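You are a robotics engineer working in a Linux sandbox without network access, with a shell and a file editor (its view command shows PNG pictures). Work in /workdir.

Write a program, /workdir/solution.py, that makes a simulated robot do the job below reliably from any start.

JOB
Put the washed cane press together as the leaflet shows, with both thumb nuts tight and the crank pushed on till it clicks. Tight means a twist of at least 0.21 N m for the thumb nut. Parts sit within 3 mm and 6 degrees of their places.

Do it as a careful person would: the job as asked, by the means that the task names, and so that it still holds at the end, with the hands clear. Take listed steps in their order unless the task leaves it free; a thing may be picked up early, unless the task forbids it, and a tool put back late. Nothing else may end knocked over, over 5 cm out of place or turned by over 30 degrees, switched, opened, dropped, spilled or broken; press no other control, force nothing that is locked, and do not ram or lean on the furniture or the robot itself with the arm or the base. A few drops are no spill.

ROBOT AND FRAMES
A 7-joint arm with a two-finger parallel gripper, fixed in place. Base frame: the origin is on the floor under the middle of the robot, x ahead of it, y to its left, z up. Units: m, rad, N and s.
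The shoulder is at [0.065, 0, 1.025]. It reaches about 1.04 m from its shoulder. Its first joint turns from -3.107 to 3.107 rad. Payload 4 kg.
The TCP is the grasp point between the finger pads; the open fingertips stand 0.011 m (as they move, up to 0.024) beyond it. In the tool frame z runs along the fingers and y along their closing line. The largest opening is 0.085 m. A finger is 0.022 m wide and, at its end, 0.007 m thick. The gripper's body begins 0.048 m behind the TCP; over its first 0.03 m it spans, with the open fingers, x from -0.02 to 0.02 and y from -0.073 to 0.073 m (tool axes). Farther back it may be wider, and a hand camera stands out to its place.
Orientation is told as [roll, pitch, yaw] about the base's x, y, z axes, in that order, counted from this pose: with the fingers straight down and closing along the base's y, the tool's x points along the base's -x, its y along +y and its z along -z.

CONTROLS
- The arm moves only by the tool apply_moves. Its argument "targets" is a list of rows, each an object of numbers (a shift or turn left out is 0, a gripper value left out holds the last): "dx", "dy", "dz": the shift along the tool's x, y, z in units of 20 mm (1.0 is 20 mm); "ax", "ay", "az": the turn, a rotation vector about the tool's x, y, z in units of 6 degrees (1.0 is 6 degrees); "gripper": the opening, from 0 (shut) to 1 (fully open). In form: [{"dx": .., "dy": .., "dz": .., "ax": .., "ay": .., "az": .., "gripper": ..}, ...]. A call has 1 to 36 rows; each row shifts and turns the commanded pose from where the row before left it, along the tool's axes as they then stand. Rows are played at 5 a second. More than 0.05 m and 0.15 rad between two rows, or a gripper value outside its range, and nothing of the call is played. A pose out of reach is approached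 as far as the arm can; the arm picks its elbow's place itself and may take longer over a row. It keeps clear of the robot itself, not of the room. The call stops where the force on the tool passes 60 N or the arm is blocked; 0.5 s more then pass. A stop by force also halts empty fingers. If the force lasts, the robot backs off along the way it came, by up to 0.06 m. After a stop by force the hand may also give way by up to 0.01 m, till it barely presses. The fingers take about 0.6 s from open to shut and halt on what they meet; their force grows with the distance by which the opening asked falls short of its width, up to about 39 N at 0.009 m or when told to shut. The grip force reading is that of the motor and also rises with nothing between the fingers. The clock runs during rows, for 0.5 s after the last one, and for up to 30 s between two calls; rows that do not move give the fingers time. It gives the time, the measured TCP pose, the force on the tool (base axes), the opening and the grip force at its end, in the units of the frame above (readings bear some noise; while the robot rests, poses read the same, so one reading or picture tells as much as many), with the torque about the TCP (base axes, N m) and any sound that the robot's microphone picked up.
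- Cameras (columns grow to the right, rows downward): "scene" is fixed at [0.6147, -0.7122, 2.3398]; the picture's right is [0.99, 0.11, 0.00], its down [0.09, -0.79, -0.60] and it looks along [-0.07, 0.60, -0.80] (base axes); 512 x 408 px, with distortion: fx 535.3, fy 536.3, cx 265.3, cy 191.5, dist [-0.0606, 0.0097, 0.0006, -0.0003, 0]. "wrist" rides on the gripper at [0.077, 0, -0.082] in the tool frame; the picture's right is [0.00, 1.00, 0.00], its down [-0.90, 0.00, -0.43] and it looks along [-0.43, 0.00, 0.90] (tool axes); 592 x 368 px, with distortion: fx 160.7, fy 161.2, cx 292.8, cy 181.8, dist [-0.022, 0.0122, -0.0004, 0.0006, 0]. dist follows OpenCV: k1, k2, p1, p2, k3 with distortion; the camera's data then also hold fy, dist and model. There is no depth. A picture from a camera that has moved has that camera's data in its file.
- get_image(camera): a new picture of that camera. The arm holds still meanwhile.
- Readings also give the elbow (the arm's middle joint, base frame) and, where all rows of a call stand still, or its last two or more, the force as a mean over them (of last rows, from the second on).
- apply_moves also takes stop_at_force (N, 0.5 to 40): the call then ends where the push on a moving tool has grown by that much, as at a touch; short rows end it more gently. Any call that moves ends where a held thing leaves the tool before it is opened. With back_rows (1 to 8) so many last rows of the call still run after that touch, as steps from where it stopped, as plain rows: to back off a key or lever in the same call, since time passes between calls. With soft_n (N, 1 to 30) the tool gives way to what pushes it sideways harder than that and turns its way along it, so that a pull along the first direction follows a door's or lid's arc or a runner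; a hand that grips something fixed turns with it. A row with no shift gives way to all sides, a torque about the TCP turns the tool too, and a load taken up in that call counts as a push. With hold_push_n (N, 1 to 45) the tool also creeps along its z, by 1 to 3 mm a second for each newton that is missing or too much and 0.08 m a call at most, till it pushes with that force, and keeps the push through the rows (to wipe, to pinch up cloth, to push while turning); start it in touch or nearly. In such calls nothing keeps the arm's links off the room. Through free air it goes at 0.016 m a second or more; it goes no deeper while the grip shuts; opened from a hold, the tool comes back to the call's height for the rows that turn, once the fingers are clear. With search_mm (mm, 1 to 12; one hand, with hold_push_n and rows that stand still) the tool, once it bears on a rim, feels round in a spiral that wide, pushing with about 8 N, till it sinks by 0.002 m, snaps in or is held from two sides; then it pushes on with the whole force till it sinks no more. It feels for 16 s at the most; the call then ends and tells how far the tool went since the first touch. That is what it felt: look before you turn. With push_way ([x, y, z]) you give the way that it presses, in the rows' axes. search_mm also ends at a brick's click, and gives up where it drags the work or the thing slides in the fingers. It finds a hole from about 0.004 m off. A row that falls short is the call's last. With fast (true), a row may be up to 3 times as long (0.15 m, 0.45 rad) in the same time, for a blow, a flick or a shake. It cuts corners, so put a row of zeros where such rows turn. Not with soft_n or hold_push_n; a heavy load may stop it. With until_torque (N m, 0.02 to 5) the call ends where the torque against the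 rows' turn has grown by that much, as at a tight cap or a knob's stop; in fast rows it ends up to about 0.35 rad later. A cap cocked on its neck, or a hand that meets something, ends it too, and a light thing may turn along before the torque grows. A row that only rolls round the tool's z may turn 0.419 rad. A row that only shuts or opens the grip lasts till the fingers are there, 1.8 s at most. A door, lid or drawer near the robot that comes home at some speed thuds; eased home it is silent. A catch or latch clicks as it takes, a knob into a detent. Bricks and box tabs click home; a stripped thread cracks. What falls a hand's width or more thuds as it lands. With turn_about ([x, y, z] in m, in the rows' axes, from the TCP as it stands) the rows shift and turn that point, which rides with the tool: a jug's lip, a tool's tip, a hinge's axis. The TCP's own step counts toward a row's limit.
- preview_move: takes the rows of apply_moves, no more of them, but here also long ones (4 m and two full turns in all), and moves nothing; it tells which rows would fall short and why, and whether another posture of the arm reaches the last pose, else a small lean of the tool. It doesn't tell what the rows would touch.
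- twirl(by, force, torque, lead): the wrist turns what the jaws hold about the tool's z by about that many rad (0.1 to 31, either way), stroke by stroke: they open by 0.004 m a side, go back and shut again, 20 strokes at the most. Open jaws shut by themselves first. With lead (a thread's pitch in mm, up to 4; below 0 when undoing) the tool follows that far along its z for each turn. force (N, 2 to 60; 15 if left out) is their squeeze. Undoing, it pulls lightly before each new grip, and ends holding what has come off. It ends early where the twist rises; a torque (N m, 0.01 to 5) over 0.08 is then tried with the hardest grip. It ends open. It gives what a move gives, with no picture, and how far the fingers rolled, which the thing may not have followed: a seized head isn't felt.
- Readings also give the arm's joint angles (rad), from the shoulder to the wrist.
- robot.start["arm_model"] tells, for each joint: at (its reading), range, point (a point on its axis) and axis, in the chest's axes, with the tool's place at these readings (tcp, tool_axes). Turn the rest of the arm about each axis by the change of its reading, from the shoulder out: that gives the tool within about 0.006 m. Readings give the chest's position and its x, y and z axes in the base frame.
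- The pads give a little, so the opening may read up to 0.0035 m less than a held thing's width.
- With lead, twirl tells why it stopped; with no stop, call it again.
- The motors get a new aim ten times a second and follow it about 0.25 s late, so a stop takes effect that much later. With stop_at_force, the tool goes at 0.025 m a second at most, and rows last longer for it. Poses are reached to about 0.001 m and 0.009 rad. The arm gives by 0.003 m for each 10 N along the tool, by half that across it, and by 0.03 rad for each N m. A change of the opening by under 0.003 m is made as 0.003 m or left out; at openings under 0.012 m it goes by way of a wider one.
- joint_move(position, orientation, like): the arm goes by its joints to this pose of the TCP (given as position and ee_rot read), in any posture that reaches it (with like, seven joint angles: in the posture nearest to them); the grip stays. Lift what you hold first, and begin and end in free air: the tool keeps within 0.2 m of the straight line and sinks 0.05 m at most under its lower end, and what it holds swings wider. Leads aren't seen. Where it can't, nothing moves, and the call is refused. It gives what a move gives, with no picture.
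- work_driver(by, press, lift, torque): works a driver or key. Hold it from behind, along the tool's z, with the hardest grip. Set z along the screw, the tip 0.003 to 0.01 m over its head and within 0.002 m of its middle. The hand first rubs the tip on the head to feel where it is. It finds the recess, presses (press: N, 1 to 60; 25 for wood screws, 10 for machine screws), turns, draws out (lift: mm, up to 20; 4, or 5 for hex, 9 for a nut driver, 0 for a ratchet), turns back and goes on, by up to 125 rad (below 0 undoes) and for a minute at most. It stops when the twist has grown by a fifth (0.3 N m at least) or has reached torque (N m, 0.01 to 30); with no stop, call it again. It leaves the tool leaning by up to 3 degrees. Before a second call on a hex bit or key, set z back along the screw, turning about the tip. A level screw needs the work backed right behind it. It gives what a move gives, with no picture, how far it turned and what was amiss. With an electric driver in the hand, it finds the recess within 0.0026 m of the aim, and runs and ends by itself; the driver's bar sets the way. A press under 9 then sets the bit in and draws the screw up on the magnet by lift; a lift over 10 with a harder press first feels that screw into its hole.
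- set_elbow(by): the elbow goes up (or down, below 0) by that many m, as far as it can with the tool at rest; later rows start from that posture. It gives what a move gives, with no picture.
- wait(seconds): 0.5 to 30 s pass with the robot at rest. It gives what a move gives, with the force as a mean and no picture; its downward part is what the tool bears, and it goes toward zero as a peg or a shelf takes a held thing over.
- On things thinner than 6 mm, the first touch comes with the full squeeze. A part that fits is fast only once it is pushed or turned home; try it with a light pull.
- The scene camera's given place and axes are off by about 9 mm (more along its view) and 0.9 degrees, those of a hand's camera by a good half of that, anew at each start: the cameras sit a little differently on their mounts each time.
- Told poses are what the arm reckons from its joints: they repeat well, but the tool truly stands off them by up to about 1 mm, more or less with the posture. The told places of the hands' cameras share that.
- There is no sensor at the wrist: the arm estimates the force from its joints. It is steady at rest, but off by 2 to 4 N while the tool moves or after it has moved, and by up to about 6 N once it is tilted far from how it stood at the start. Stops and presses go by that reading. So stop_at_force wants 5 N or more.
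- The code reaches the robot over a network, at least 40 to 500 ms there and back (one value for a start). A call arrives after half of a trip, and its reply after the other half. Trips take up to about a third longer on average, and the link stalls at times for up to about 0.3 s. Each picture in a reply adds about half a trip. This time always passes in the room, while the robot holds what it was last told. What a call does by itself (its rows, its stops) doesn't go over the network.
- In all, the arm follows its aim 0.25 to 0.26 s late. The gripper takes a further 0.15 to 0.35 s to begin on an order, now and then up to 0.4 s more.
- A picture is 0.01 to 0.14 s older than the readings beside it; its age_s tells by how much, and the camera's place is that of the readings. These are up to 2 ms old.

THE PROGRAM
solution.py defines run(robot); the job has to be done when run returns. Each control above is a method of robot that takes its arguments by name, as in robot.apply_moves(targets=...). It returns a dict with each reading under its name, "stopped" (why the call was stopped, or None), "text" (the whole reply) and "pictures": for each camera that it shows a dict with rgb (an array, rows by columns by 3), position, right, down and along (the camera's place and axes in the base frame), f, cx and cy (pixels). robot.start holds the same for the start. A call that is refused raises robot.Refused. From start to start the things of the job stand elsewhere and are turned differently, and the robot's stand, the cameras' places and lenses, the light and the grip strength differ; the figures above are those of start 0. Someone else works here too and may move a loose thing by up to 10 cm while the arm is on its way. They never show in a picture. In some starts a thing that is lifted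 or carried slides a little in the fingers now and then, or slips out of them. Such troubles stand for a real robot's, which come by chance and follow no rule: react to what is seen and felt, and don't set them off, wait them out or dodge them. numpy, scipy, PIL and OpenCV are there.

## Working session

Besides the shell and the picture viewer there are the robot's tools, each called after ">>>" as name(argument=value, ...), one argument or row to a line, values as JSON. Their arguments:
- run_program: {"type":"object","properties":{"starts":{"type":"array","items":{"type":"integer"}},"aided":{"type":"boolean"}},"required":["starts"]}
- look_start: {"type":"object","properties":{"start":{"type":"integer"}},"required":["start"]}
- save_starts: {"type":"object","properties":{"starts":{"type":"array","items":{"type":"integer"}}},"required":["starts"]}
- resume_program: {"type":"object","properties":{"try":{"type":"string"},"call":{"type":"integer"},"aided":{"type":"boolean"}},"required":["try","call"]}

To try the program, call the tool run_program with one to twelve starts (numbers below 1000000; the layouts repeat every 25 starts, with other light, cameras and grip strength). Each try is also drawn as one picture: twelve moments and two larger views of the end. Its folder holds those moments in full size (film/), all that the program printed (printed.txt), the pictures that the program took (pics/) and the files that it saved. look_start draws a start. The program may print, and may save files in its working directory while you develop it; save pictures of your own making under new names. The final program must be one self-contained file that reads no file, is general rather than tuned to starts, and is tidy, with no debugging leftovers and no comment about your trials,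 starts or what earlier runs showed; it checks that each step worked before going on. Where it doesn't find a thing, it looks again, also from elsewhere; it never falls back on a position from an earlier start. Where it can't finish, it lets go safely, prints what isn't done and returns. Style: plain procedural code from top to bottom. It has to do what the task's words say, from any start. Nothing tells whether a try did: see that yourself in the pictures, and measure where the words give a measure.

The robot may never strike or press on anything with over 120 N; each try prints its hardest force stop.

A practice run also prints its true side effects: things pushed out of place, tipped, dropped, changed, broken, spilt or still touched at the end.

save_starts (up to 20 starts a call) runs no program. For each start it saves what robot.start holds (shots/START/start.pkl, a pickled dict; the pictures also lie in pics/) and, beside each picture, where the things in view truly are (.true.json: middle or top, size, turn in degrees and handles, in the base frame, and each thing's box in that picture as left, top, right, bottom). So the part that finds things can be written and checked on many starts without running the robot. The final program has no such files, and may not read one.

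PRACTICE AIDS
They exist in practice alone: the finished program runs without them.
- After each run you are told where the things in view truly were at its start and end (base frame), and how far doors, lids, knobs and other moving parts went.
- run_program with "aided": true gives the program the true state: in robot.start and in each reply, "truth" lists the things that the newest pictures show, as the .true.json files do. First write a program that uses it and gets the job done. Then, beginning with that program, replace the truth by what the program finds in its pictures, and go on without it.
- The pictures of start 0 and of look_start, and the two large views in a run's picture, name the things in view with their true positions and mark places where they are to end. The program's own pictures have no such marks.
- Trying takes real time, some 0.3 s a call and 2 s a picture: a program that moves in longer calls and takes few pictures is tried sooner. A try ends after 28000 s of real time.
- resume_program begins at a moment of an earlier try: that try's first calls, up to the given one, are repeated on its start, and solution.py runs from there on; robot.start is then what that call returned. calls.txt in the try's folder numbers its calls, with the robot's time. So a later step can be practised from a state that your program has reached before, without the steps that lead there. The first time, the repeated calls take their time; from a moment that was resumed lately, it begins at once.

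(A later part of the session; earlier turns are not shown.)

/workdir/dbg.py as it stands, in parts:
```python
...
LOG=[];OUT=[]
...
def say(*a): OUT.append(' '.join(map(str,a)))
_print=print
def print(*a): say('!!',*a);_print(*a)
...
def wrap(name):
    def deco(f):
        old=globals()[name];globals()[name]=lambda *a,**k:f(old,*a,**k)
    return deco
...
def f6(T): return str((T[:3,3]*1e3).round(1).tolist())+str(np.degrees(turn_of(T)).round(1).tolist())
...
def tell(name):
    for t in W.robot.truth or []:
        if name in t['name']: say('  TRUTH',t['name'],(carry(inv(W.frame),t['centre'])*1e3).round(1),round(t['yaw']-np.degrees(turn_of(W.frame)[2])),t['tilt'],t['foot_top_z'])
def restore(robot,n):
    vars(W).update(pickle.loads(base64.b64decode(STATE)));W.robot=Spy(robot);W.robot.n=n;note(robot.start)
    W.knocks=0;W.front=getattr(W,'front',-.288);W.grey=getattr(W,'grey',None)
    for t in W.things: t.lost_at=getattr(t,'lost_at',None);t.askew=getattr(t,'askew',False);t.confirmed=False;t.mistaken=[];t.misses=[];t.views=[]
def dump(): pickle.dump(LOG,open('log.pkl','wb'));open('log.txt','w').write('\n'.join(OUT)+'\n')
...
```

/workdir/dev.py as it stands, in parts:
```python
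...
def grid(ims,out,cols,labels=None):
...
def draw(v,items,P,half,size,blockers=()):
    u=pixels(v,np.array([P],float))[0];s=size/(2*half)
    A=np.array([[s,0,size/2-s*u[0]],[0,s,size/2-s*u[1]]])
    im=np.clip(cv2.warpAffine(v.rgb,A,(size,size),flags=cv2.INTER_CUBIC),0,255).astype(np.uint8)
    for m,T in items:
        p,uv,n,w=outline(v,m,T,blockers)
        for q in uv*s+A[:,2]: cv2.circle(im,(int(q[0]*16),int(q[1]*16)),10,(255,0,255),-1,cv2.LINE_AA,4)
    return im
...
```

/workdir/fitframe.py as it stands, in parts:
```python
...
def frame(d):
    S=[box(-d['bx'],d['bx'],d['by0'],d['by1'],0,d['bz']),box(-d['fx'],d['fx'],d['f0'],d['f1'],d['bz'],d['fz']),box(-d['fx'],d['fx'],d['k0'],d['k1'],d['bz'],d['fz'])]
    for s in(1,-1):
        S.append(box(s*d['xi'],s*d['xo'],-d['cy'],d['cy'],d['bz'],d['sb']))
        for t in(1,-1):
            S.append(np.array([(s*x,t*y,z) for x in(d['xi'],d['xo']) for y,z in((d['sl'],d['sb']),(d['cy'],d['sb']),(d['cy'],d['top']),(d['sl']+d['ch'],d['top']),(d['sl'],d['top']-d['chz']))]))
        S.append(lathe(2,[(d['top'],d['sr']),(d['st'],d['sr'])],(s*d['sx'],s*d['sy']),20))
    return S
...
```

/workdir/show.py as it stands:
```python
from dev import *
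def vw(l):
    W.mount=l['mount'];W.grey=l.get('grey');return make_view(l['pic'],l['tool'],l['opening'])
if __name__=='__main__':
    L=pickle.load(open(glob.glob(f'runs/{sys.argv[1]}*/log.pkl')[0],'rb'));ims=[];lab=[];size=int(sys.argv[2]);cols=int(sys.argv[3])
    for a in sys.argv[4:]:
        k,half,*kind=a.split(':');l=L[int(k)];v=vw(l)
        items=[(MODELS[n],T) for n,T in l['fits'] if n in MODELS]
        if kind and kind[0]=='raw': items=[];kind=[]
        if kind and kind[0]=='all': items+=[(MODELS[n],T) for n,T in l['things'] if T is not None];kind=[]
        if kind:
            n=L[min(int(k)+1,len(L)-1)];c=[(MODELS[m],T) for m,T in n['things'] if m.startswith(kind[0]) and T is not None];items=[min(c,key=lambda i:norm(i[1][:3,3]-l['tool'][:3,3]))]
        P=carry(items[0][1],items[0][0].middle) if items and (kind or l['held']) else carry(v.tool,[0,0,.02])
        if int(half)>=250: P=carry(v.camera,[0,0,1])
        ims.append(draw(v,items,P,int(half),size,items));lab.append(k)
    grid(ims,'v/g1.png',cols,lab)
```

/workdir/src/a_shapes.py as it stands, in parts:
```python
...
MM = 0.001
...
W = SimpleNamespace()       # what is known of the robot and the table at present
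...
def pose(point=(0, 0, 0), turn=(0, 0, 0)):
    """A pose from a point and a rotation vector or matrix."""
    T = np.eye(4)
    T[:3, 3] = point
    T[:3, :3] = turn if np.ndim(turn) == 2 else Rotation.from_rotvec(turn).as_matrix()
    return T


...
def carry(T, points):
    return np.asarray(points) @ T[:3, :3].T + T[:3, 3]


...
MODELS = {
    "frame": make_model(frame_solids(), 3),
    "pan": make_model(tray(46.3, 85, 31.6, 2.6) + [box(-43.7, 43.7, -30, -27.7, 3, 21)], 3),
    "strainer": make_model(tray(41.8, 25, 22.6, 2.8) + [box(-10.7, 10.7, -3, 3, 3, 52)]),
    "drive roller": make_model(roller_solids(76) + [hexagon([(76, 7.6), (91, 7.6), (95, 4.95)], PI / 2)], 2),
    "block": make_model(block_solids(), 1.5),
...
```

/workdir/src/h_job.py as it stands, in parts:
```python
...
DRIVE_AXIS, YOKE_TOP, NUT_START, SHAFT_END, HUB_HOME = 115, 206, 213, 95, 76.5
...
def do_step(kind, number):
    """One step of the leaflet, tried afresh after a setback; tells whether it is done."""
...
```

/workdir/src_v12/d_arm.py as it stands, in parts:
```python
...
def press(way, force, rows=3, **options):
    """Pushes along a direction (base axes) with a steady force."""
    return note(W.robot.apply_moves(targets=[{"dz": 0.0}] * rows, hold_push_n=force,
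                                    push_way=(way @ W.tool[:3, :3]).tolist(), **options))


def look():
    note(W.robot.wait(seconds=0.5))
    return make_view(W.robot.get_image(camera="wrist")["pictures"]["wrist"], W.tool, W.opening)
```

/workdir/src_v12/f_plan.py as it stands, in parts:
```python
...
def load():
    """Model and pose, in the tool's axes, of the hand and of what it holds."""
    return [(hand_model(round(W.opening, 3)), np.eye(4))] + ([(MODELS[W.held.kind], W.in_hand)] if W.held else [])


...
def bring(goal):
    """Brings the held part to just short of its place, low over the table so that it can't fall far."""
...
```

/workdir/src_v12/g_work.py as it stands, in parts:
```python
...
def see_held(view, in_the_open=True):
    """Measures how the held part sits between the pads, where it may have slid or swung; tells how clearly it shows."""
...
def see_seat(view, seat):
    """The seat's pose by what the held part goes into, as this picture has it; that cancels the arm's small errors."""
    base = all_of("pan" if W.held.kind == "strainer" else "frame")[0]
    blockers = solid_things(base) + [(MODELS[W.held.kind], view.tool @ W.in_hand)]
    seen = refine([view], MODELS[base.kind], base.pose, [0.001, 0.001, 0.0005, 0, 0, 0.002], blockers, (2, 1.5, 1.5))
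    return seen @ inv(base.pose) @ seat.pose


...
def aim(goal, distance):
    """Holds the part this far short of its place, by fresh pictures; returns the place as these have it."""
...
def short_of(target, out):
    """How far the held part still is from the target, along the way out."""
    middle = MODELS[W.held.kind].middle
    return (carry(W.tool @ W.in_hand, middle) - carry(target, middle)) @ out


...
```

```bash
cd /workdir && cat build.py; ls runs/063_start273/*.pkl; sed -n '525,566p' runs/063_start273/calls.txt | tr '\n' ';'; grep -n "def frame_solids" -A22 src/a_shapes.py; for r in runs/0[3-6][0-9]_start*/log.txt; do awk -v R=$r '/plan crank \(\[[13]\.0.*True/{c=6} c>0&&/search_mm|plan crank|Setback/{print substr(R,6,13), substr($0,1,230); c--}' $r; done
cat > ex22.py <<'E'
@wrap('press')
def _(old,way,force,*a,**k):
    T=W.tool
    def rel(): return f6(inv(W.frame@pose([HUB_HOME*MM,0,DRIVE_AXIS*MM]))@W.tool@W.in_hand) if W.held else ''
    if 'search_mm' in k:
        v=look();tell('crank');tell('drive');say('  believed',(carry(inv(W.frame)@W.tool@W.in_hand,MODELS['crank'].middle)*1e3).round(1))
    say('  before',rel());r=old(way,force,*a,**k);say('  after',rel(),r['wrist_torque']);say(r['text'][:600].replace('\n',' | ') if 'search_mm' in k else '');return r
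def run(robot):
    try:
        restore(robot,525)
        print(do_step('crank',0))
    finally: dump()
E
python build.py runs/063_start273/state_525.pkl dbg.py ex22.py
```

```text
import sys,glob,base64
# build.py [extra files]: solution.py = src/*.py + extras (a .pkl is embedded as STATE)
out=''.join(open(f).read() for f in sorted(glob.glob('/workdir/src/*.py')))
for f in sys.argv[1:]: out+='\n\n'+('STATE=%r'%base64.b64encode(open(f,'rb').read()) if f.endswith('.pkl') else open(f).read())
open('/workdir/solution.py','w').write(out)
runs/063_start273/log.pkl
runs/063_start273/state_132.pkl
runs/063_start273/state_170.pkl
runs/063_start273/state_208.pkl
runs/063_start273/state_246.pkl
runs/063_start273/state_283.pkl
runs/063_start273/state_33.pkl
runs/063_start273/state_357.pkl
runs/063_start273/state_441.pkl
runs/063_start273/state_525.pkl
runs/063_start273/state_630.pkl
runs/063_start273/state_82.pkl
525 1178.3 s get_image;526 1179.3 s apply_moves;527 1185.4 s joint_move;528 1187.2 s apply_moves;529 1189.2 s apply_moves;530 1190.2 s wait;531 1190.3 s get_image;532 1191.7 s apply_moves;533 1192.8 s wait;534 1192.8 s get_image;535 1196.1 s apply_moves;536 1197.7 s joint_move;537 1200.3 s apply_moves;538 1202.1 s apply_moves;539 1203.1 s wait;540 1203.2 s get_image;541 1205.5 s apply_moves;542 1206.3 s apply_moves;543 1207.0 s apply_moves;544 1208.1 s wait;545 1208.2 s get_image;546 1209.6 s apply_moves;547 1210.3 s apply_moves;548 1212.3 s apply_moves;549 1214.1 s apply_moves;550 1215.6 s apply_moves;551 1216.7 s wait;552 1216.8 s get_image;553 1221.0 s apply_moves;554 1222.1 s wait;555 1222.1 s get_image;556 1223.3 s apply_moves;557 1224.3 s apply_moves;558 1225.3 s wait;559 1225.4 s get_image;560 1226.3 s apply_moves;561 1240.7 s apply_moves;562 1241.7 s apply_moves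;563 1242.7 s wait;564 1242.8 s get_image;565 1251.7 s apply_moves;566 1256.6 s joint_move;144:def frame_solids():
145-    solids = [box(-85, 85, -130, 75, 0, BASE_TOP), box(-30, 30, -119, -115, BASE_TOP, BASE_TOP + 4.5),
146-              box(-30, 30, 58, 62, BASE_TOP, BASE_TOP + 4.5)]
147-    post = [(8.6, SLOT_FOOT), (42, SLOT_FOOT), (42, CHEEK_TOP), (11.5, CHEEK_TOP), (8.6, CHEEK_TOP - 5)]
148-    for side in (1, -1):
149-        solids.append(box(49 * side, 61 * side, -42, 42, BASE_TOP, SLOT_FOOT))
150-        solids += [[(x * side, y * end, z) for x in (49, 61) for y, z in post] for end in (1, -1)]
151-    return solids + [lathe(2, [(CHEEK_TOP, 3.7), (STUD_TOP, 3.7)], stud, 12) for stud in STUDS]
152-
153-
154-def roller_solids(shaft_end):
155-    return [lathe(0, [(-40.4, 24), (40.4, 24)]), lathe(0, [(-47.6, 10.2), (47.6, 10.2)], sides=16),
156-            lathe(0, [(-68, 8), (shaft_end, 8)], sides=16)]
157-
158-
159-def block_solids():
160-    flange = [(11.4, 4), (11.4, 33), (8.5, 33), (7.6, 29.6), (7.6, 7.4), (8.5, 4)]
161-    core = [(7, 0), (8.2, 1.7), (8.2, 35.3), (7, 37)]
162-    return [[(x * side, y, z) for y in (-14, 14) for x, z in flange] for side in (1, -1)] + [
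163-        [(x, y * side, z) for x in (-7.6, 7.6) for side in (1, -1) for y, z in core]]
164-
165-
166-MODELS = {
032_start123/   plan crank ([3.0, 0.0, 0.0], [0.0, 1.0, 0.0], 'lean 30/41', True, '[76.5, -0.0, 115.0][-29.5, 0.0, 0.0]')
032_start123/   #535 apply_moves {'hold_push_n': 8, 'search_mm': 4} stopped in row 3: it sank and bears again, or is held from two sides;  [0.3, -2.2, -2.8] {'the tool went since the first touch': [0.0005, 0.0011, 0.0], 'heard': 'snap'}
039_start148/   plan crank ([3.0, 0.0, 0.0], [0.0, 1.0, 0.0], 'lean 30/37', True, '[76.5, 0.0, 115.0][-22.8, 0.0, -0.0]')
039_start148/   #509 apply_moves {'hold_push_n': 8, 'search_mm': 4} stopped in row 3: it sank and bears again, or is held from two sides;  [-1.3, -3.3, 0.3] {'the tool went since the first touch': [0.0005, 0.0009, -0.0001], 'heard': 'snap'}
040_start158/   plan crank ([3.0, 0.0, 0.0], [0.0, 1.0, 0.0], 'lean 41/32', True, '[76.5, 0.0, 115.0][27.3, 0.0, 0.0]')
040_start158/   plan crank ([5.0, 0.0, 0.0], [0.0, 1.0, 0.0], 'lean 18/32', True, '[76.5, 0.0, 115.0][27.3, 0.0, 0.0]')
040_start158/   #602 apply_moves {'hold_push_n': 8, 'search_mm': 4} stopped in row 3: it sank and bears again, or is held from two sides;  [2.3, -3.1, -3.1] {'the tool went since the first touch': [-0.0015, 0.0015, 0.0002], 'heard': 'snap'}
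047_start17/l   plan crank ([3.0, 0.0, 0.0], [0.0, 1.0, 0.0], 'lean 26/37', True, '[76.5, 0.0, 115.0][32.8, -0.0, -0.0]')
047_start17/l !! Setback: dropped on purpose
047_start17/l   plan crank None
047_start17/l   plan crank ([80.0, 82.0, 0.0], [0.0, 1.0, 0.0], 'lean 3/0', False, '[300.5, -58.8, 13.0][0.0, -0.0, -60.1]')
047_start17/l   plan crank ([5.0, 0.0, 0.0], [0.0, 1.0, 0.0], 'lean 18/37', True, '[76.5, 0.0, 115.0][33.4, -0.0, -0.0]')
047_start17/l   #1319 apply_moves {'hold_push_n': 8, 'search_mm': 4} stopped in row 3: it sank and bears again, or is held from two sides;  [1.8, -2.3, -0.3] {'the tool went since the first touch': [0.0001, 0.0019, -0.0003], 'heard': 'snap'}
053_start23/l   plan crank ([3.0, 0.0, 0.0], 'w 26/40', [0.0, 1.0, 0.0], 'lean 30/37', True, '[76.5, 0.0, 115.0][-23.4, 0.0, 0.0]')
053_start23/l !! Setback: dropped on purpose
053_start23/l   plan crank ([3.0, 0.0, 0.0], 'w 26/40', [0.0, 1.0, 0.0], 'lean 24/32', True, '[76.5, 0.0, 115.0][-21.8, 0.0, 0.0]')
053_start23/l   #1423 apply_moves {'hold_push_n': 8, 'search_mm': 4} stopped in row 3: it sank and bears again, or is held from two sides;  [0.1, -0.8, -1.3] {'the tool went since the first touch': [0.0002, 0.002, 0.0004], 'heard': 'snap'}
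063_start273/   plan crank ([1.0, 0.0, 0.0], 'w 26/40', [0.0, 1.0, 0.0], 'lean 30/32', True, '[76.5, 0.0, 115.0][11.0, 0.0, 0.0]')
063_start273/   #561 apply_moves {'hold_push_n': 8, 'search_mm': 4}  [8.3, -7.8, -6.3] {'the tool went since the first touch': [-0.0021, 0.002, -0.0111]}
063_start273/ !! Setback: the crank has slid too far in the fingers
063_start273/   plan crank ([5.0, 0.0, 0.0], 'w 26/40', [0.0, 1.0, 0.0], 'lean 18/24', True, '[76.5, 0.0, 115.0][15.7, 0.0, 0.0]')
063_start273/   #624 apply_moves {'hold_push_n': 8, 'search_mm': 4} stopped in row 3: it sank and bears again, or is held from two sides;  [0.2, -1.4, -1.1] {'the tool went since the first touch': [0.0001, 0.0009, 0.0], 'heard': 'snap'}
```

>>> resume_program(
  try="063_start273",
  call=525,
  aided=true,
)

```text
start 273: the program ran to its end; ended at 2100 s after 346 calls; force stops 0; side effects: none; picture: runs/064_start273/film.png
truly, at the start (base frame, m): juice pan middle [0.327, 0.36, 0.756], turned 107.0 degrees; pulp strainer middle [0.515, 0.326, 0.766], turned 165.0 degrees; drive roller middle [0.479, -0.041, 0.773], turned 47.0 degrees; bearing block middle [0.394, 0.015, 0.758], turned -28.0 degrees; bearing block middle [0.662, 0.239, 0.758], turned 1.0 degrees; pressure roller middle [0.574, -0.045, 0.773], turned -2.0 degrees; top yoke middle [0.355, 0.609, 0.767], turned -25.0 degrees; thumb nut middle [0.269, 0.144, 0.749], turned -136.0 degrees; thumb nut middle [0.494, 0.405, 0.749], turned -160.0 degrees; press crank middle [0.312, -0.081, 0.753], turned -14.0 degrees
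truly, at the end (base frame, m): juice pan middle [0.469, 0.201, 0.768], turned -90.0 degrees; pulp strainer middle [0.412, 0.2, 0.782], turned -90.0 degrees; drive roller middle [0.5, 0.187, 0.855], turned -180.0 degrees; bearing block middle [0.5, 0.256, 0.881], turned -90.0 degrees; bearing block middle [0.5, 0.145, 0.881], turned -90.0 degrees; pressure roller middle [0.499, 0.201, 0.908], turned 0.0 degrees; top yoke middle [0.5, 0.2, 0.945], turned -90.0 degrees; thumb nut middle [0.472, 0.255, 0.955], turned 175.0 degrees; thumb nut middle [0.528, 0.145, 0.955], turned 164.0 degrees; press crank middle [0.454, 0.073, 0.78], turned 6.0 degrees
Setback: the crank has slid too far in the fingers
Setback: the crank left the fingers
Setback: the crank isn't to be seen
Setback: the crank isn't to be seen
Setback: the crank isn't to be seen
False
```

```bash
cd /workdir && cat runs/064_start273/log.txt | cut -c1-700 | head -70
```

```text
== crank 525 t 1178.3
  shaft roll 5.6
  plan crank ([1.0, 0.0, 0.0], 'w 26/40', [0.0, 1.0, 0.0], 'lean 30/30', True, '[76.5, 0.0, 115.0][5.6, 0.0, 0.0]')
  close_in[2..3] True err[0.7, 1.3, 0.1] tilt 90
  held[4] #551 0.57 moved [-0.1, -0.1, 0.3] [-0.2, -0.3, -0.0] open 25.9 err[1.5, 0.8, -0.1] tilt 90
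  bring #551..552 4.4s off 1.2 mm 0.4 deg dq 0.07
  held[5] #554 0.56 moved [0.2, 0.5, -0.6] [0.3, 0.6, 0.3] open 25.9 err[1.9, 0.1, 0.5] tilt 90
  seat[5] [-1.9, 2.1, 0.2][-0.0, 0.0, 0.0]
  held[6] #559 0.56 moved [-0.0, -0.0, -0.0] [-0.1, -0.0, 0.0] open 25.9 err[1.0, 0.0, 1.2] tilt 91
  seat[6] [-1.8, 1.9, 0.2][-0.0, 0.0, 0.0]
  TRUTH press crank [143.3  42.4 119.1] 90 90 [0.84, 0.877]
  TRUTH drive roller [ 13.6   0.4 115. ] 270 90 [0.828, 0.882]
  believed [144.7  42.7 119.4]
  before [19.1, 2.3, 0.3][5.8, -0.0, -0.3]
  #565 apply_moves {'hold_push_n': 8, 'search_mm': 4}  [-6.3, -8.9, -8.3] {'the tool went since the first touch': [0.0001, 0.003, -0.0045]}
  after [10.2, 3.3, -4.0][7.6, -2.1, -0.2] [-0.18, -0.01, -0.11]
t: 1248.1 | position: [0.5003, 0.1035, 0.8671] | ee_rot: [-0.143, -0.484, 1.635] | force: [-6.3, -8.9, -8.3] | mean force: [-0.43, -7.37, -2.51] | wrist_torque: [-0.18, -0.01, -0.11] | opening: 0.0253 | grasp_force: 42.4 | joint angles: [-0.162, 0.539, -0.08, 1.944, -0.728, 0.724, -0.874] | elbow: [0.2719, -0.0399, 1.3861] | joints allow a turn about the tool's z of: [2.443, -5.585] | the tool went since the first touch: [0.0001, 0.003, -0.0045] | chest position: [-0.0001, -0.0002, 1.0248] | chest axes: [[1.0, 0.0, 0.0], [0.0, 1.0, 0.0002], [0.0, -0.0002, 1.0]]
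  held[8] #568 0.66 WIDE [5.8, 1.6, 35.5] [-18.3, -35.7, 3.4] open 25.3 err[1.9, 0.7, 0.6] tilt 123
!! Setback: the crank has slid too far in the fingers
  #569 apply_moves {} stopped in row 3: the held thing left the tool; the commanded pose is  [-0.6, -0.2, -1.8] {}
!! lost at [128.  49. 165.]
!! Setback: the crank left the fingers
  crank[9] none
  shaft roll -9.3
  found at [None]
  search [12, 13, 14] True [('crank', 0.3)]
  found at [None]
  search [15, 16, 17, 18, 19, 20, 21] False [('crank', 0.3)]
  found at [None]
  search [22, 23, 24, 25, 26, 27, 28] False [('crank', 0.3)]
!! Setback: the crank isn't to be seen
  found at [None, ([235.0, 27.0, 8.0], 0)]
  search [29, 30, 31] True [('crank', 0.3), ('cradle', 0.59)]
  found at [None]
  search [32, 33, 34, 35, 36, 37, 38] False [('crank', 0.3)]
  found at [None]
  search [39, 40, 41, 42, 43, 44, 45] False [('crank', 0.3)]
  crank[46] none
  shaft roll -5.8
  found at [None]
  search [49, 50, 51] True [('crank', 0.3)]
  found at [None]
  search [52, 53, 54, 55, 56, 57, 58] False [('crank', 0.3)]
  found at [None]
  search [59, 60, 61, 62, 63, 64, 65] False [('crank', 0.3)]
!! Setback: the crank isn't to be seen
  found at [None, ([235.0, 28.0, 8.0], 0)]
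  search [66, 67, 68] True [('crank', 0.3), ('cradle', 0.61)]
  found at [None]
  search [69, 70, 71, 72, 73, 74, 75] False [('crank', 0.3)]
  found at [None]
  search [76, 77, 78, 79, 80, 81, 82] False [('crank', 0.3)]
  crank[83] none
  shaft roll -10.3
  found at [None]
  search [86, 87, 88] True [('crank', 0.3)]
  found at [None]
  search [89, 90, 91, 92, 93, 94, 95] False [('crank', 0.3)]
  found at [None]
  search [96, 97, 98, 99, 100, 101, 102] False [('crank', 0.3)]
!! Setback: the crank isn't to be seen
!! False
```

View /workdir/runs/064_start273/film.png

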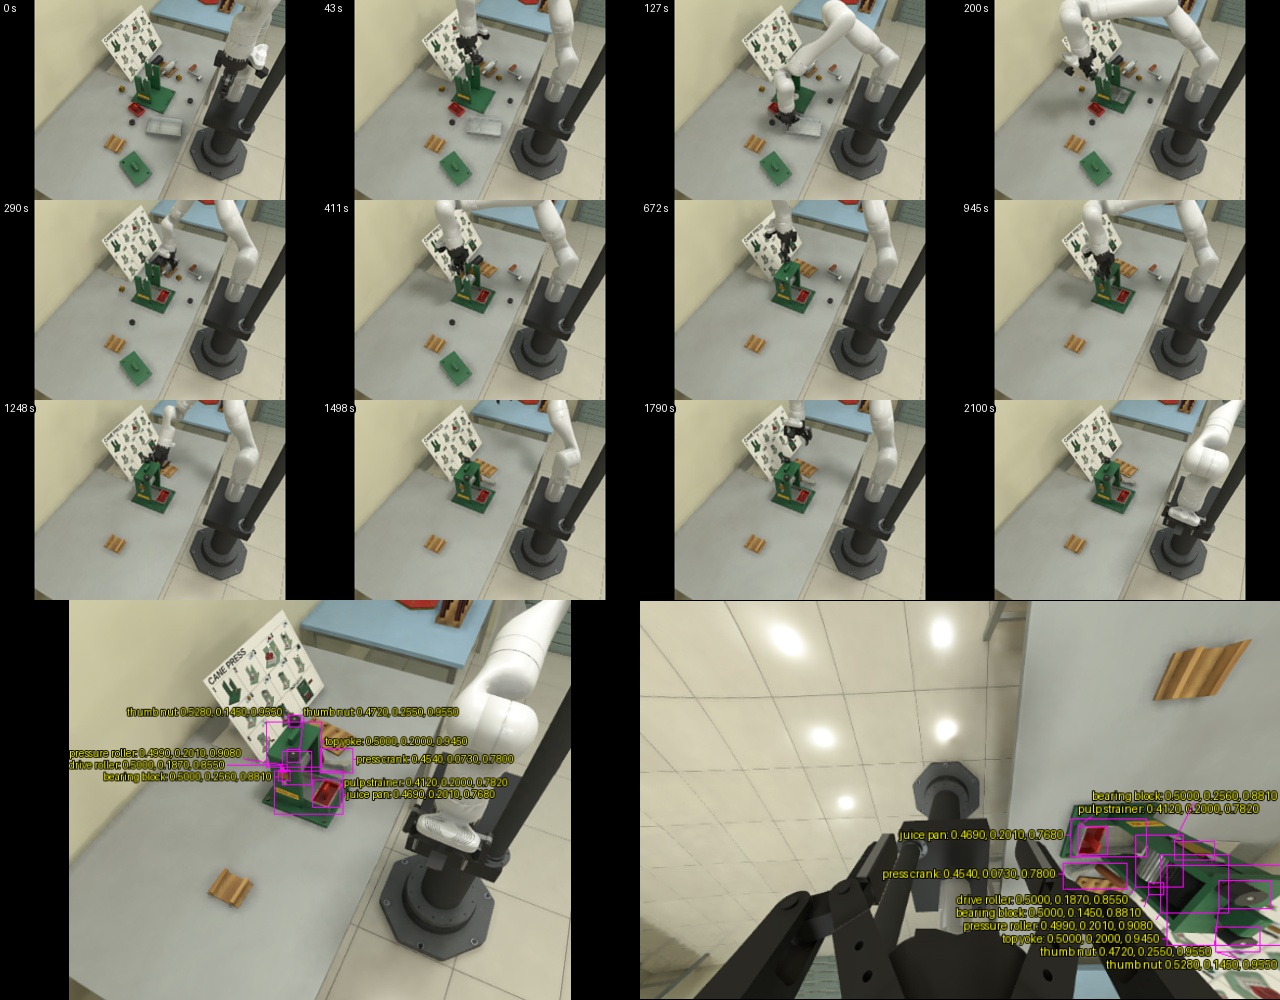

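```bash
cd /workdir && cat > t100.py <<'E'
from show import *
L=pickle.load(open('runs/064_start273/log.pkl','rb'))
P=np.array([.454,.073,.78])
ims=[draw(vw(L[k]),[],P,h,420) for k,h in((9,80),(11,80),(12,60),(13,60),(14,60),(18,60))]
grid(ims,'v/g1.png',3)
print([t for t in L[12]['truth'] if 'crank' in t['name']])
E
python t100.py; cat src/e_find.py
```

```text
[{'name': 'press crank', 'centre': [0.454, 0.073, 0.78], 'size': [0.108, 0.026, 0.098], 'yaw': 6.0, 'tilt': 15, 'foot_top_z': [0.719, 0.841], 'handles': [[0.497, 0.078, 0.785]]}]


# ---------------------------------------------------------------- finding things on the table

CELL = 0.004
GRID = np.moveaxis(np.mgrid[-0.25:1.0:CELL, -0.9:1.0:CELL], 0, -1)
LEVEL = np.zeros(3)
EASILY_MOVED = ("nut", "block", "cradle", "yoke rest")


def looks(colour, solids, falls=(), lies=(LEVEL,), lift=0.0):
    """How a thing shows: its colour and the solids that have it, the turns in which it may lie after a fall,
    those in which it is laid out, and how high its usual support is."""
    return SimpleNamespace(colour=colour, solids=solids, lies=lies, rests=(*lies, *falls), lift=lift)


LOOKS = {
    "yoke": looks("green", [0], (PI * X, (PI - 0.615) * X), (LEVEL, 0.565 * X, -0.565 * X)),
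    "strainer": looks("red", [0, 1, 2, 3, 4], (PI / 2 * X, PI / 2 * Y)),
    "crank": looks("brown", [2], (PI * X,)),
    "pan": looks("steel", [0]),
    "pressure roller": looks("black", [0], lift=0.009),
    "drive roller": looks("steel", [0], lift=0.009),
    "block": looks("brass", [0, 1, 2], (PI / 2 * X, PI / 2 * Y)),
    "nut": looks("black", [0], (PI * X, PI / 2 * X)),
    "cradle": looks("wood", [0]),
    "yoke rest": looks("wood", [0]),
    "frame": looks("green", [0]),
    "leaflet": looks("steel", [0]),
}
NUT_BOSS = looks("brass", [1])


def yawed(model, T, angle):
    return nudged(T, np.r_[0, 0, 0, 0, 0, angle], carry(T, model.middle))


def coincide(model, A, B):
    """Whether a thing fills the same room at both poses."""
    return depths(model, carry(inv(A) @ B, model.points[::3])).min(1).max() < 0.003


def period_of(model, T):
    """The yaw after which a thing that lies so looks the same again; zero if it is round."""
    for angle, period in ((0.5, 0), (PI, PI)):
        if coincide(model, T, yawed(model, T, angle)):
            return period
    return 2 * PI


def lying(kind, turn, spot=(0, 0), yaw=0.0):
    """The pose of a thing that lies on the table, turned so, with its middle over the spot."""
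    model, T = MODELS[kind], spin(yaw * Z) @ spin(turn)
    foot = carry(T, model.corners)[:, 2].min()
    return pose([*(spot - carry(T, model.middle)[:2]), W.table - foot]) @ T


def top_view(views, height, blockers):
    """The pictures laid out on a level plane, averaged over those that show each spot."""
    points = np.dstack([GRID, np.full(GRID.shape[:2], height)])
    coarse = cv2.resize(points, None, fx=1 / 3, fy=1 / 3)
    total, weights = 1e-3, 1e-3
    for view in views:
        shown = in_sight(view, coarse.reshape(-1, 3), blockers).reshape(coarse.shape[:2]).astype(np.float32)
        shown = cv2.resize(cv2.erode(shown, np.ones((3, 3))), points.shape[1::-1])
        weight = (shown / np.square(points - view.camera[:3, 3]).sum(2) ** 2)[..., None]
        total, weights = total + weight * sample(view.balanced, pixels(view, points)), weights + weight
    balanced = (total / weights).astype(np.float32)
    return SimpleNamespace(balanced=balanced, colours={}, field=edge_field(150 * balanced @ OPPONENT.T, 0.8))


def footprint(solids, T, origin, shape):
    """The cells that the solids cover, seen from above; origin is the place of the first cell."""
    mask = np.zeros(shape, np.uint8)
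    for corners in solids:
        spots = (carry(T, corners)[:, :2] - origin)[:, ::-1] / CELL * 16
        cv2.fillConvexPoly(mask, cv2.convexHull(spots.round().astype(np.int32)), 255, cv2.LINE_AA, 4)
    return mask.astype(np.float32) / 255


def likely_spots(top, kind, turn, allowed, count):
    """The poses at which the thing's colour and outline match the top view best."""
    model, shows = MODELS[kind], LOOKS[kind]
    half = int(model.radius / CELL) + 4
    yaws = np.arange(0, max(period_of(model, spin(turn)) - 0.01, 0.01), min(0.008 / model.radius, 0.3))
    scores = []
    for yaw in yaws:
        patch = (lying(kind, turn, yaw=yaw), -half * CELL, (2 * half + 1,) * 2)
        whole, tinted = footprint(model.solids, *patch), footprint([model.solids[k] for k in shows.solids], *patch)
        edges = edge_field(np.dstack([whole * 200] * 3), 0.8)
        colours = tinted / tinted.sum()
        if shows.colour != "steel":
            ring = cv2.dilate(whole, np.ones((7, 7))) - cv2.dilate(whole, np.ones((3, 3)))
            colours -= 0.7 * ring / ring.sum()
        scores.append(cv2.filter2D(colour_map(top, shows.colour), -1, colours) + 1.5 * sum(
            cv2.filter2D(top.field[..., k], -1, edges[..., k]) for k in (0, 1)) / norm(edges, axis=2).sum())
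    best, which, found = np.max(scores, 0) * allowed, np.argmax(scores, 0), []
    for _ in range(count):
        cell = np.unravel_index(best.argmax(), best.shape)
        found.append(lying(kind, turn, GRID[cell], yaws[which[cell]]))
        best[norm(GRID - GRID[cell], axis=2) < max(0.02, 0.4 * model.radius)] = 0
    return found


@lru_cache
def insides(kind, solids):
    """Points inside these solids of a thing, and models of its other solids."""
    mixer, points, others = np.random.default_rng(0), [], []
    for k, corners in enumerate(MODELS[kind].solids):
        if k in solids:
            points.append(0.2 * corners.mean(0) + 0.8 * mixer.dirichlet([1.5 / len(corners)] * len(corners), 60) @ corners)
        else:
            others.append(make_model([corners / MM], 50))
    return np.vstack(points), others


def colour_fill(views, kind, T, blockers, shows):
    """How well some solids of a thing have their colour in the pictures."""
    points, others = insides(kind, tuple(shows.solids))
    points, blockers = carry(T, points), [*blockers, *((model, T) for model in others)]
    values = [sample(colour_map(view, shows.colour), pixels(view, points)[None])[0][in_sight(view, points, blockers)]
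              for view in views]
    return np.concatenate(values + [[0]]).mean()


def likeness(views, kind, T, blockers):
    fill = colour_fill(views, kind, T, blockers, LOOKS[kind])
    return edge_support(views, MODELS[kind], T, blockers)[0] * (0.3 + 0.7 * fill)


def is_shown(view, kind, T, blockers):
    """Whether a picture has the thing at this pose; glare may take its colour, but not its outline."""
    return edge_support([view], MODELS[kind], T, blockers)[0] > 0.45 or likeness([view], kind, T, blockers) > 0.28


def best_views(views, kind, T, blockers, count):
    points = carry(T, MODELS[kind].points[::5])
    return sorted(views, key=lambda view: -in_sight(view, points, blockers).mean() ** 2
                  / norm(points.mean(0) - view.camera[:3, 3]))[:count]


def fit_near(views, kind, T, blockers, askew, span=0.01, twist=0.12):
    """The best pose of a lying thing near T; also tried end for end, where only details tell its ends apart.
    One that is askew may lie on something else, at any height and tilt."""
    model = MODELS[kind]
    period = period_of(model, T)
    squarish = kind == "block"
    twists = np.arange(-7, 9) * PI / 16 if squarish else np.unique(np.arange(-2, 3) * twist * (period > 0))
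    rise = 0.005 if askew else 0.003 if kind == "yoke" or LOOKS[kind].lift else 0.0007
    tilt = 0.1 if askew else 0.05 if kind == "yoke" else 0
    slack = [0.005, 0.005, rise, tilt, tilt, 0.15 * (period > 0)]
    fits = [best_fit(views, model, [yawed(model, T, end + a) for a in twists], shift_grid(span, 0.0015), slack, blockers,
                     6 if squarish else 2) for end in ((0, PI) if period > PI else (0,))]
    if coincide(model, fits[0], fits[-1]):
        return fits[0]
    return max(fits, key=lambda T: edge_support(views, model, T, blockers)[0]
               + (0.3 * colour_fill(views, kind, T, blockers, NUT_BOSS) if kind == "nut" else 0))


def fit_leaning(views, kind, T, blockers):
    """The best pose near T of a thing that leans on something or lies on top of it."""
    model = MODELS[kind]
    spot = carry(T, model.middle)[:2]
    tilts = [LEVEL] + [angle * heading(k * PI / 4) for angle in (0.2, 0.4, 0.6) for k in range(8)]
    ends = np.arange(0, max(period_of(model, T), PI) - 0.1, PI)
    starts = [lying(kind, (spin(tilt) @ T)[:3, :3], spot, end) for tilt in tilts for end in ends]
    shifts = np.vstack([shift_grid(0.016, 0.002) + lift * Z for lift in np.arange(0, 0.025, 0.006)])
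    return best_fit(views, model, starts, shifts, [0.005] * 3 + [0.15] * 3, blockers, 8, reaches=(3, 3, 2, 2, 1.5, 1.5))


def all_of(kind):
    return [thing for thing in W.things if thing.kind == kind]


def loose_things():
    return [thing for thing in W.things if not thing.fixed and thing is not W.held]


def solid_things(*but):
    """Model and pose of all that stands on the table or in the press."""
    return [(MODELS[thing.kind], thing.pose) for thing in W.things
            if thing.pose is not None and thing is not W.held and all(thing is not other for other in but)]


def middle_of(thing):
    return carry(thing.pose, MODELS[thing.kind].middle)


def last_place(thing):
    """Where a thing's middle is, or was when it got lost; None if it has never been seen."""
    return thing.lost_at if thing.pose is None else middle_of(thing)


def is_something_else(thing, T):
    """Whether what shows at this pose is the other thing of its kind, or has been mistaken for it before."""
    known = thing.mistaken + [middle_of(other) for other in all_of(thing.kind) if other.pose is not None]
    return any(norm(carry(T, MODELS[thing.kind].middle) - middle) < 0.018 for middle in known)


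def sighting(views, thing, T, askew, strayed):
    """A pose that the pictures suggest for a thing, with a score that sinks where it overlaps its neighbours."""
    model, blockers = MODELS[thing.kind], solid_things()
    score = likeness(views, thing.kind, T, blockers)
    if strayed:
        fixed = solid_things(*loose_things())
        bulky = solid_things(*(other for other in W.things if other.fixed or other.kind in EASILY_MOVED))
        has_room = clearance(model, [T], fixed) > -0.005 and clearance(model, [T], bulky) > -0.5 * model.half.min()
        score = max(score, edge_support(views, model, T, blockers)[0] - 0.27) * has_room
        overlap = np.clip(-clearance(model, [T], blockers), 0, 0.006)
        askew, score = askew or overlap > 0, score - 10 * overlap
    score = 0 if is_something_else(thing, T) else score - 0.04 * askew
    return SimpleNamespace(pose=T, askew=askew, views=views, score=score)


def ranked(sightings):
    return sorted(sightings, key=lambda seen: -seen.score)


def leaning_sightings(thing, flat):
    """Sightings of the thing at a tilt, from the best of those that have it lie flat."""
    found = []
    for count in (4, 1):
        for seen in ranked(flat + found)[:count]:
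            T = fit_leaning(seen.views, thing.kind, seen.pose, solid_things())
            found.append(sighting(seen.views, thing, T, True, True))
    return [seen for seen in found if seen.score > max(ranked(flat)[0].score + 0.03, 0.43)]


def search(views, things, strayed, near=None):
    """Looks for these things in the pictures, anywhere in reach or only round a place, and sets their poses.
    Things that have strayed may have tipped over or landed on something."""
    tops = {}
    region = (norm(GRID - SHOULDER[:2], axis=2) < 0.95) & ((GRID - W.frame[:2, 3]) @ W.frame[:2, 1] > W.front + 0.005)
    region &= norm(GRID - W.frame[:2, 3], axis=2) < 0.75 if near is None else norm(GRID - near[:2], axis=2) < 0.18
    for thing in things:
        thing.pose = None
    for thing in things:
        kind, shows, blockers = thing.kind, LOOKS[thing.kind], solid_things()
        height = 0.03 if MODELS[kind].half[2] > 0.0135 else 0.012
        if height not in tops:
            tops[height] = top_view(views, W.table + height, blockers)
        free = region.astype(np.float32)
        for other in W.things:
            colours = (shows.colour, LOOKS[other.kind].colour)
            rules_out = colours[0] == colours[1] if strayed else "wood" not in colours
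            if rules_out and other.pose is not None and other is not W.held:
                free *= 1 - footprint(MODELS[other.kind].solids, other.pose, GRID[0, 0], free.shape)
        count = 10 if shows.colour == "steel" else 4      # steel is as grey as much else
        spots = [likely_spots(tops[height], kind, turn, free, count) for turn in (shows.rests if strayed else shows.lies)]
        supports = {(shows.lift, False), (0, False), (0.01, True)} if strayed else {(shows.lift, False)}
        found = []
        for rank in zip(*spots):
            for T, (lift, askew) in product(rank, supports):
                clearest = best_views(views, kind, T, blockers, 4)
                T = fit_near(clearest, kind, pose(lift * Z) @ T, blockers, askew)
                found.append(sighting(clearest, thing, T, askew, strayed))
            if ranked(found)[0].score > 0.45:
                break
        if strayed and kind in PINCHES and ranked(found)[0].score < 0.66:
            found += leaning_sightings(thing, found)
        best = ranked(found)[0]
        if best.score > 0.3:
            thing.pose, thing.askew, thing.views = best.pose, best.askew, best.views if strayed else []
            if "roller" in kind:        # its turn about its own axis doesn't show
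                thing.pose = best.pose @ spin(np.arctan2(-best.pose[2, 1], best.pose[2, 2]) * X)
```

View /workdir/v/g1.png

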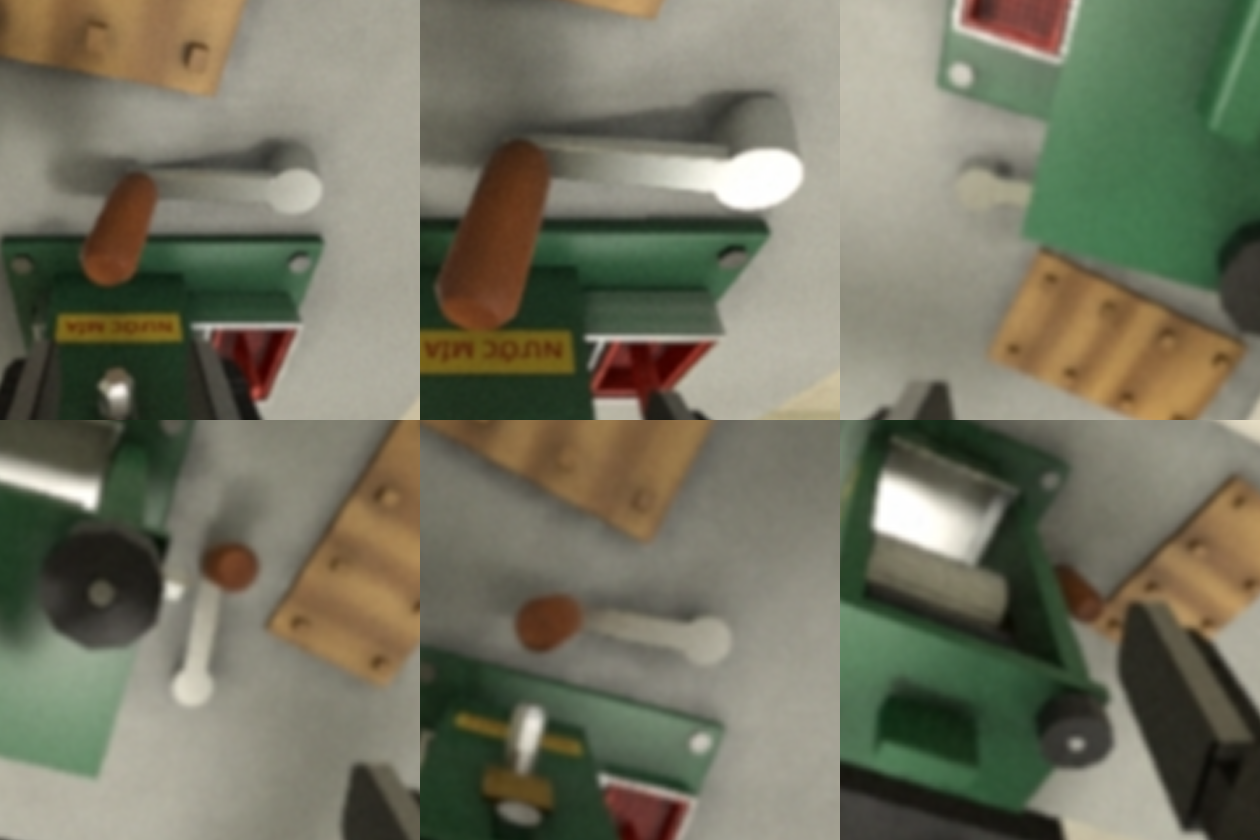

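```bash
cd /workdir && cat ex21.py; cat > ex23.py <<'E'
STEPS=(("drive roller",0),("crank",0))
@wrap('push_on')
def _(old,goal):
    bring(goal)
    target=aim(goal,goal.entry)
    v=look();see_held(v);s=see_seat(v,goal)
    T=inv(W.frame);tr={t['name']:carry(T,t['centre'])*1e3 for t in W.robot.truth}
    LOG[-1]['goal']=goal.pose;LOG[-1]['aim']=True
    bel=carry(T@W.tool@W.in_hand,MODELS['crank'].middle)*1e3
    need=tr['drive roller']-[13.5,0,115]+bel-tr['press crank']
    _print('AIM need',need.round(1),'seat',((T@s)[:3,3]*1e3-[76.5,0,115]).round(1),'shaft',(tr['drive roller']-[13.5,0,115]).round(1),'at',((T@W.tool@W.in_hand)[:3,3]*1e3-[76.5,0,115]).round(1),'pinch',W.grip.point[0])
    W.clicked=False
    r=press(-goal.out,8,search_mm=4);_print('went',r.get('the tool went since the first touch'),W.clicked,round(short_of(target,goal.out)*1e3,1))
    raise SystemExit
@wrap('run')
def _(old,robot):
    try: old(robot)
    except SystemExit: pass
E
python build.py dbg.py ex23.py
```

```text
STEPS=STEPS[:2]
```

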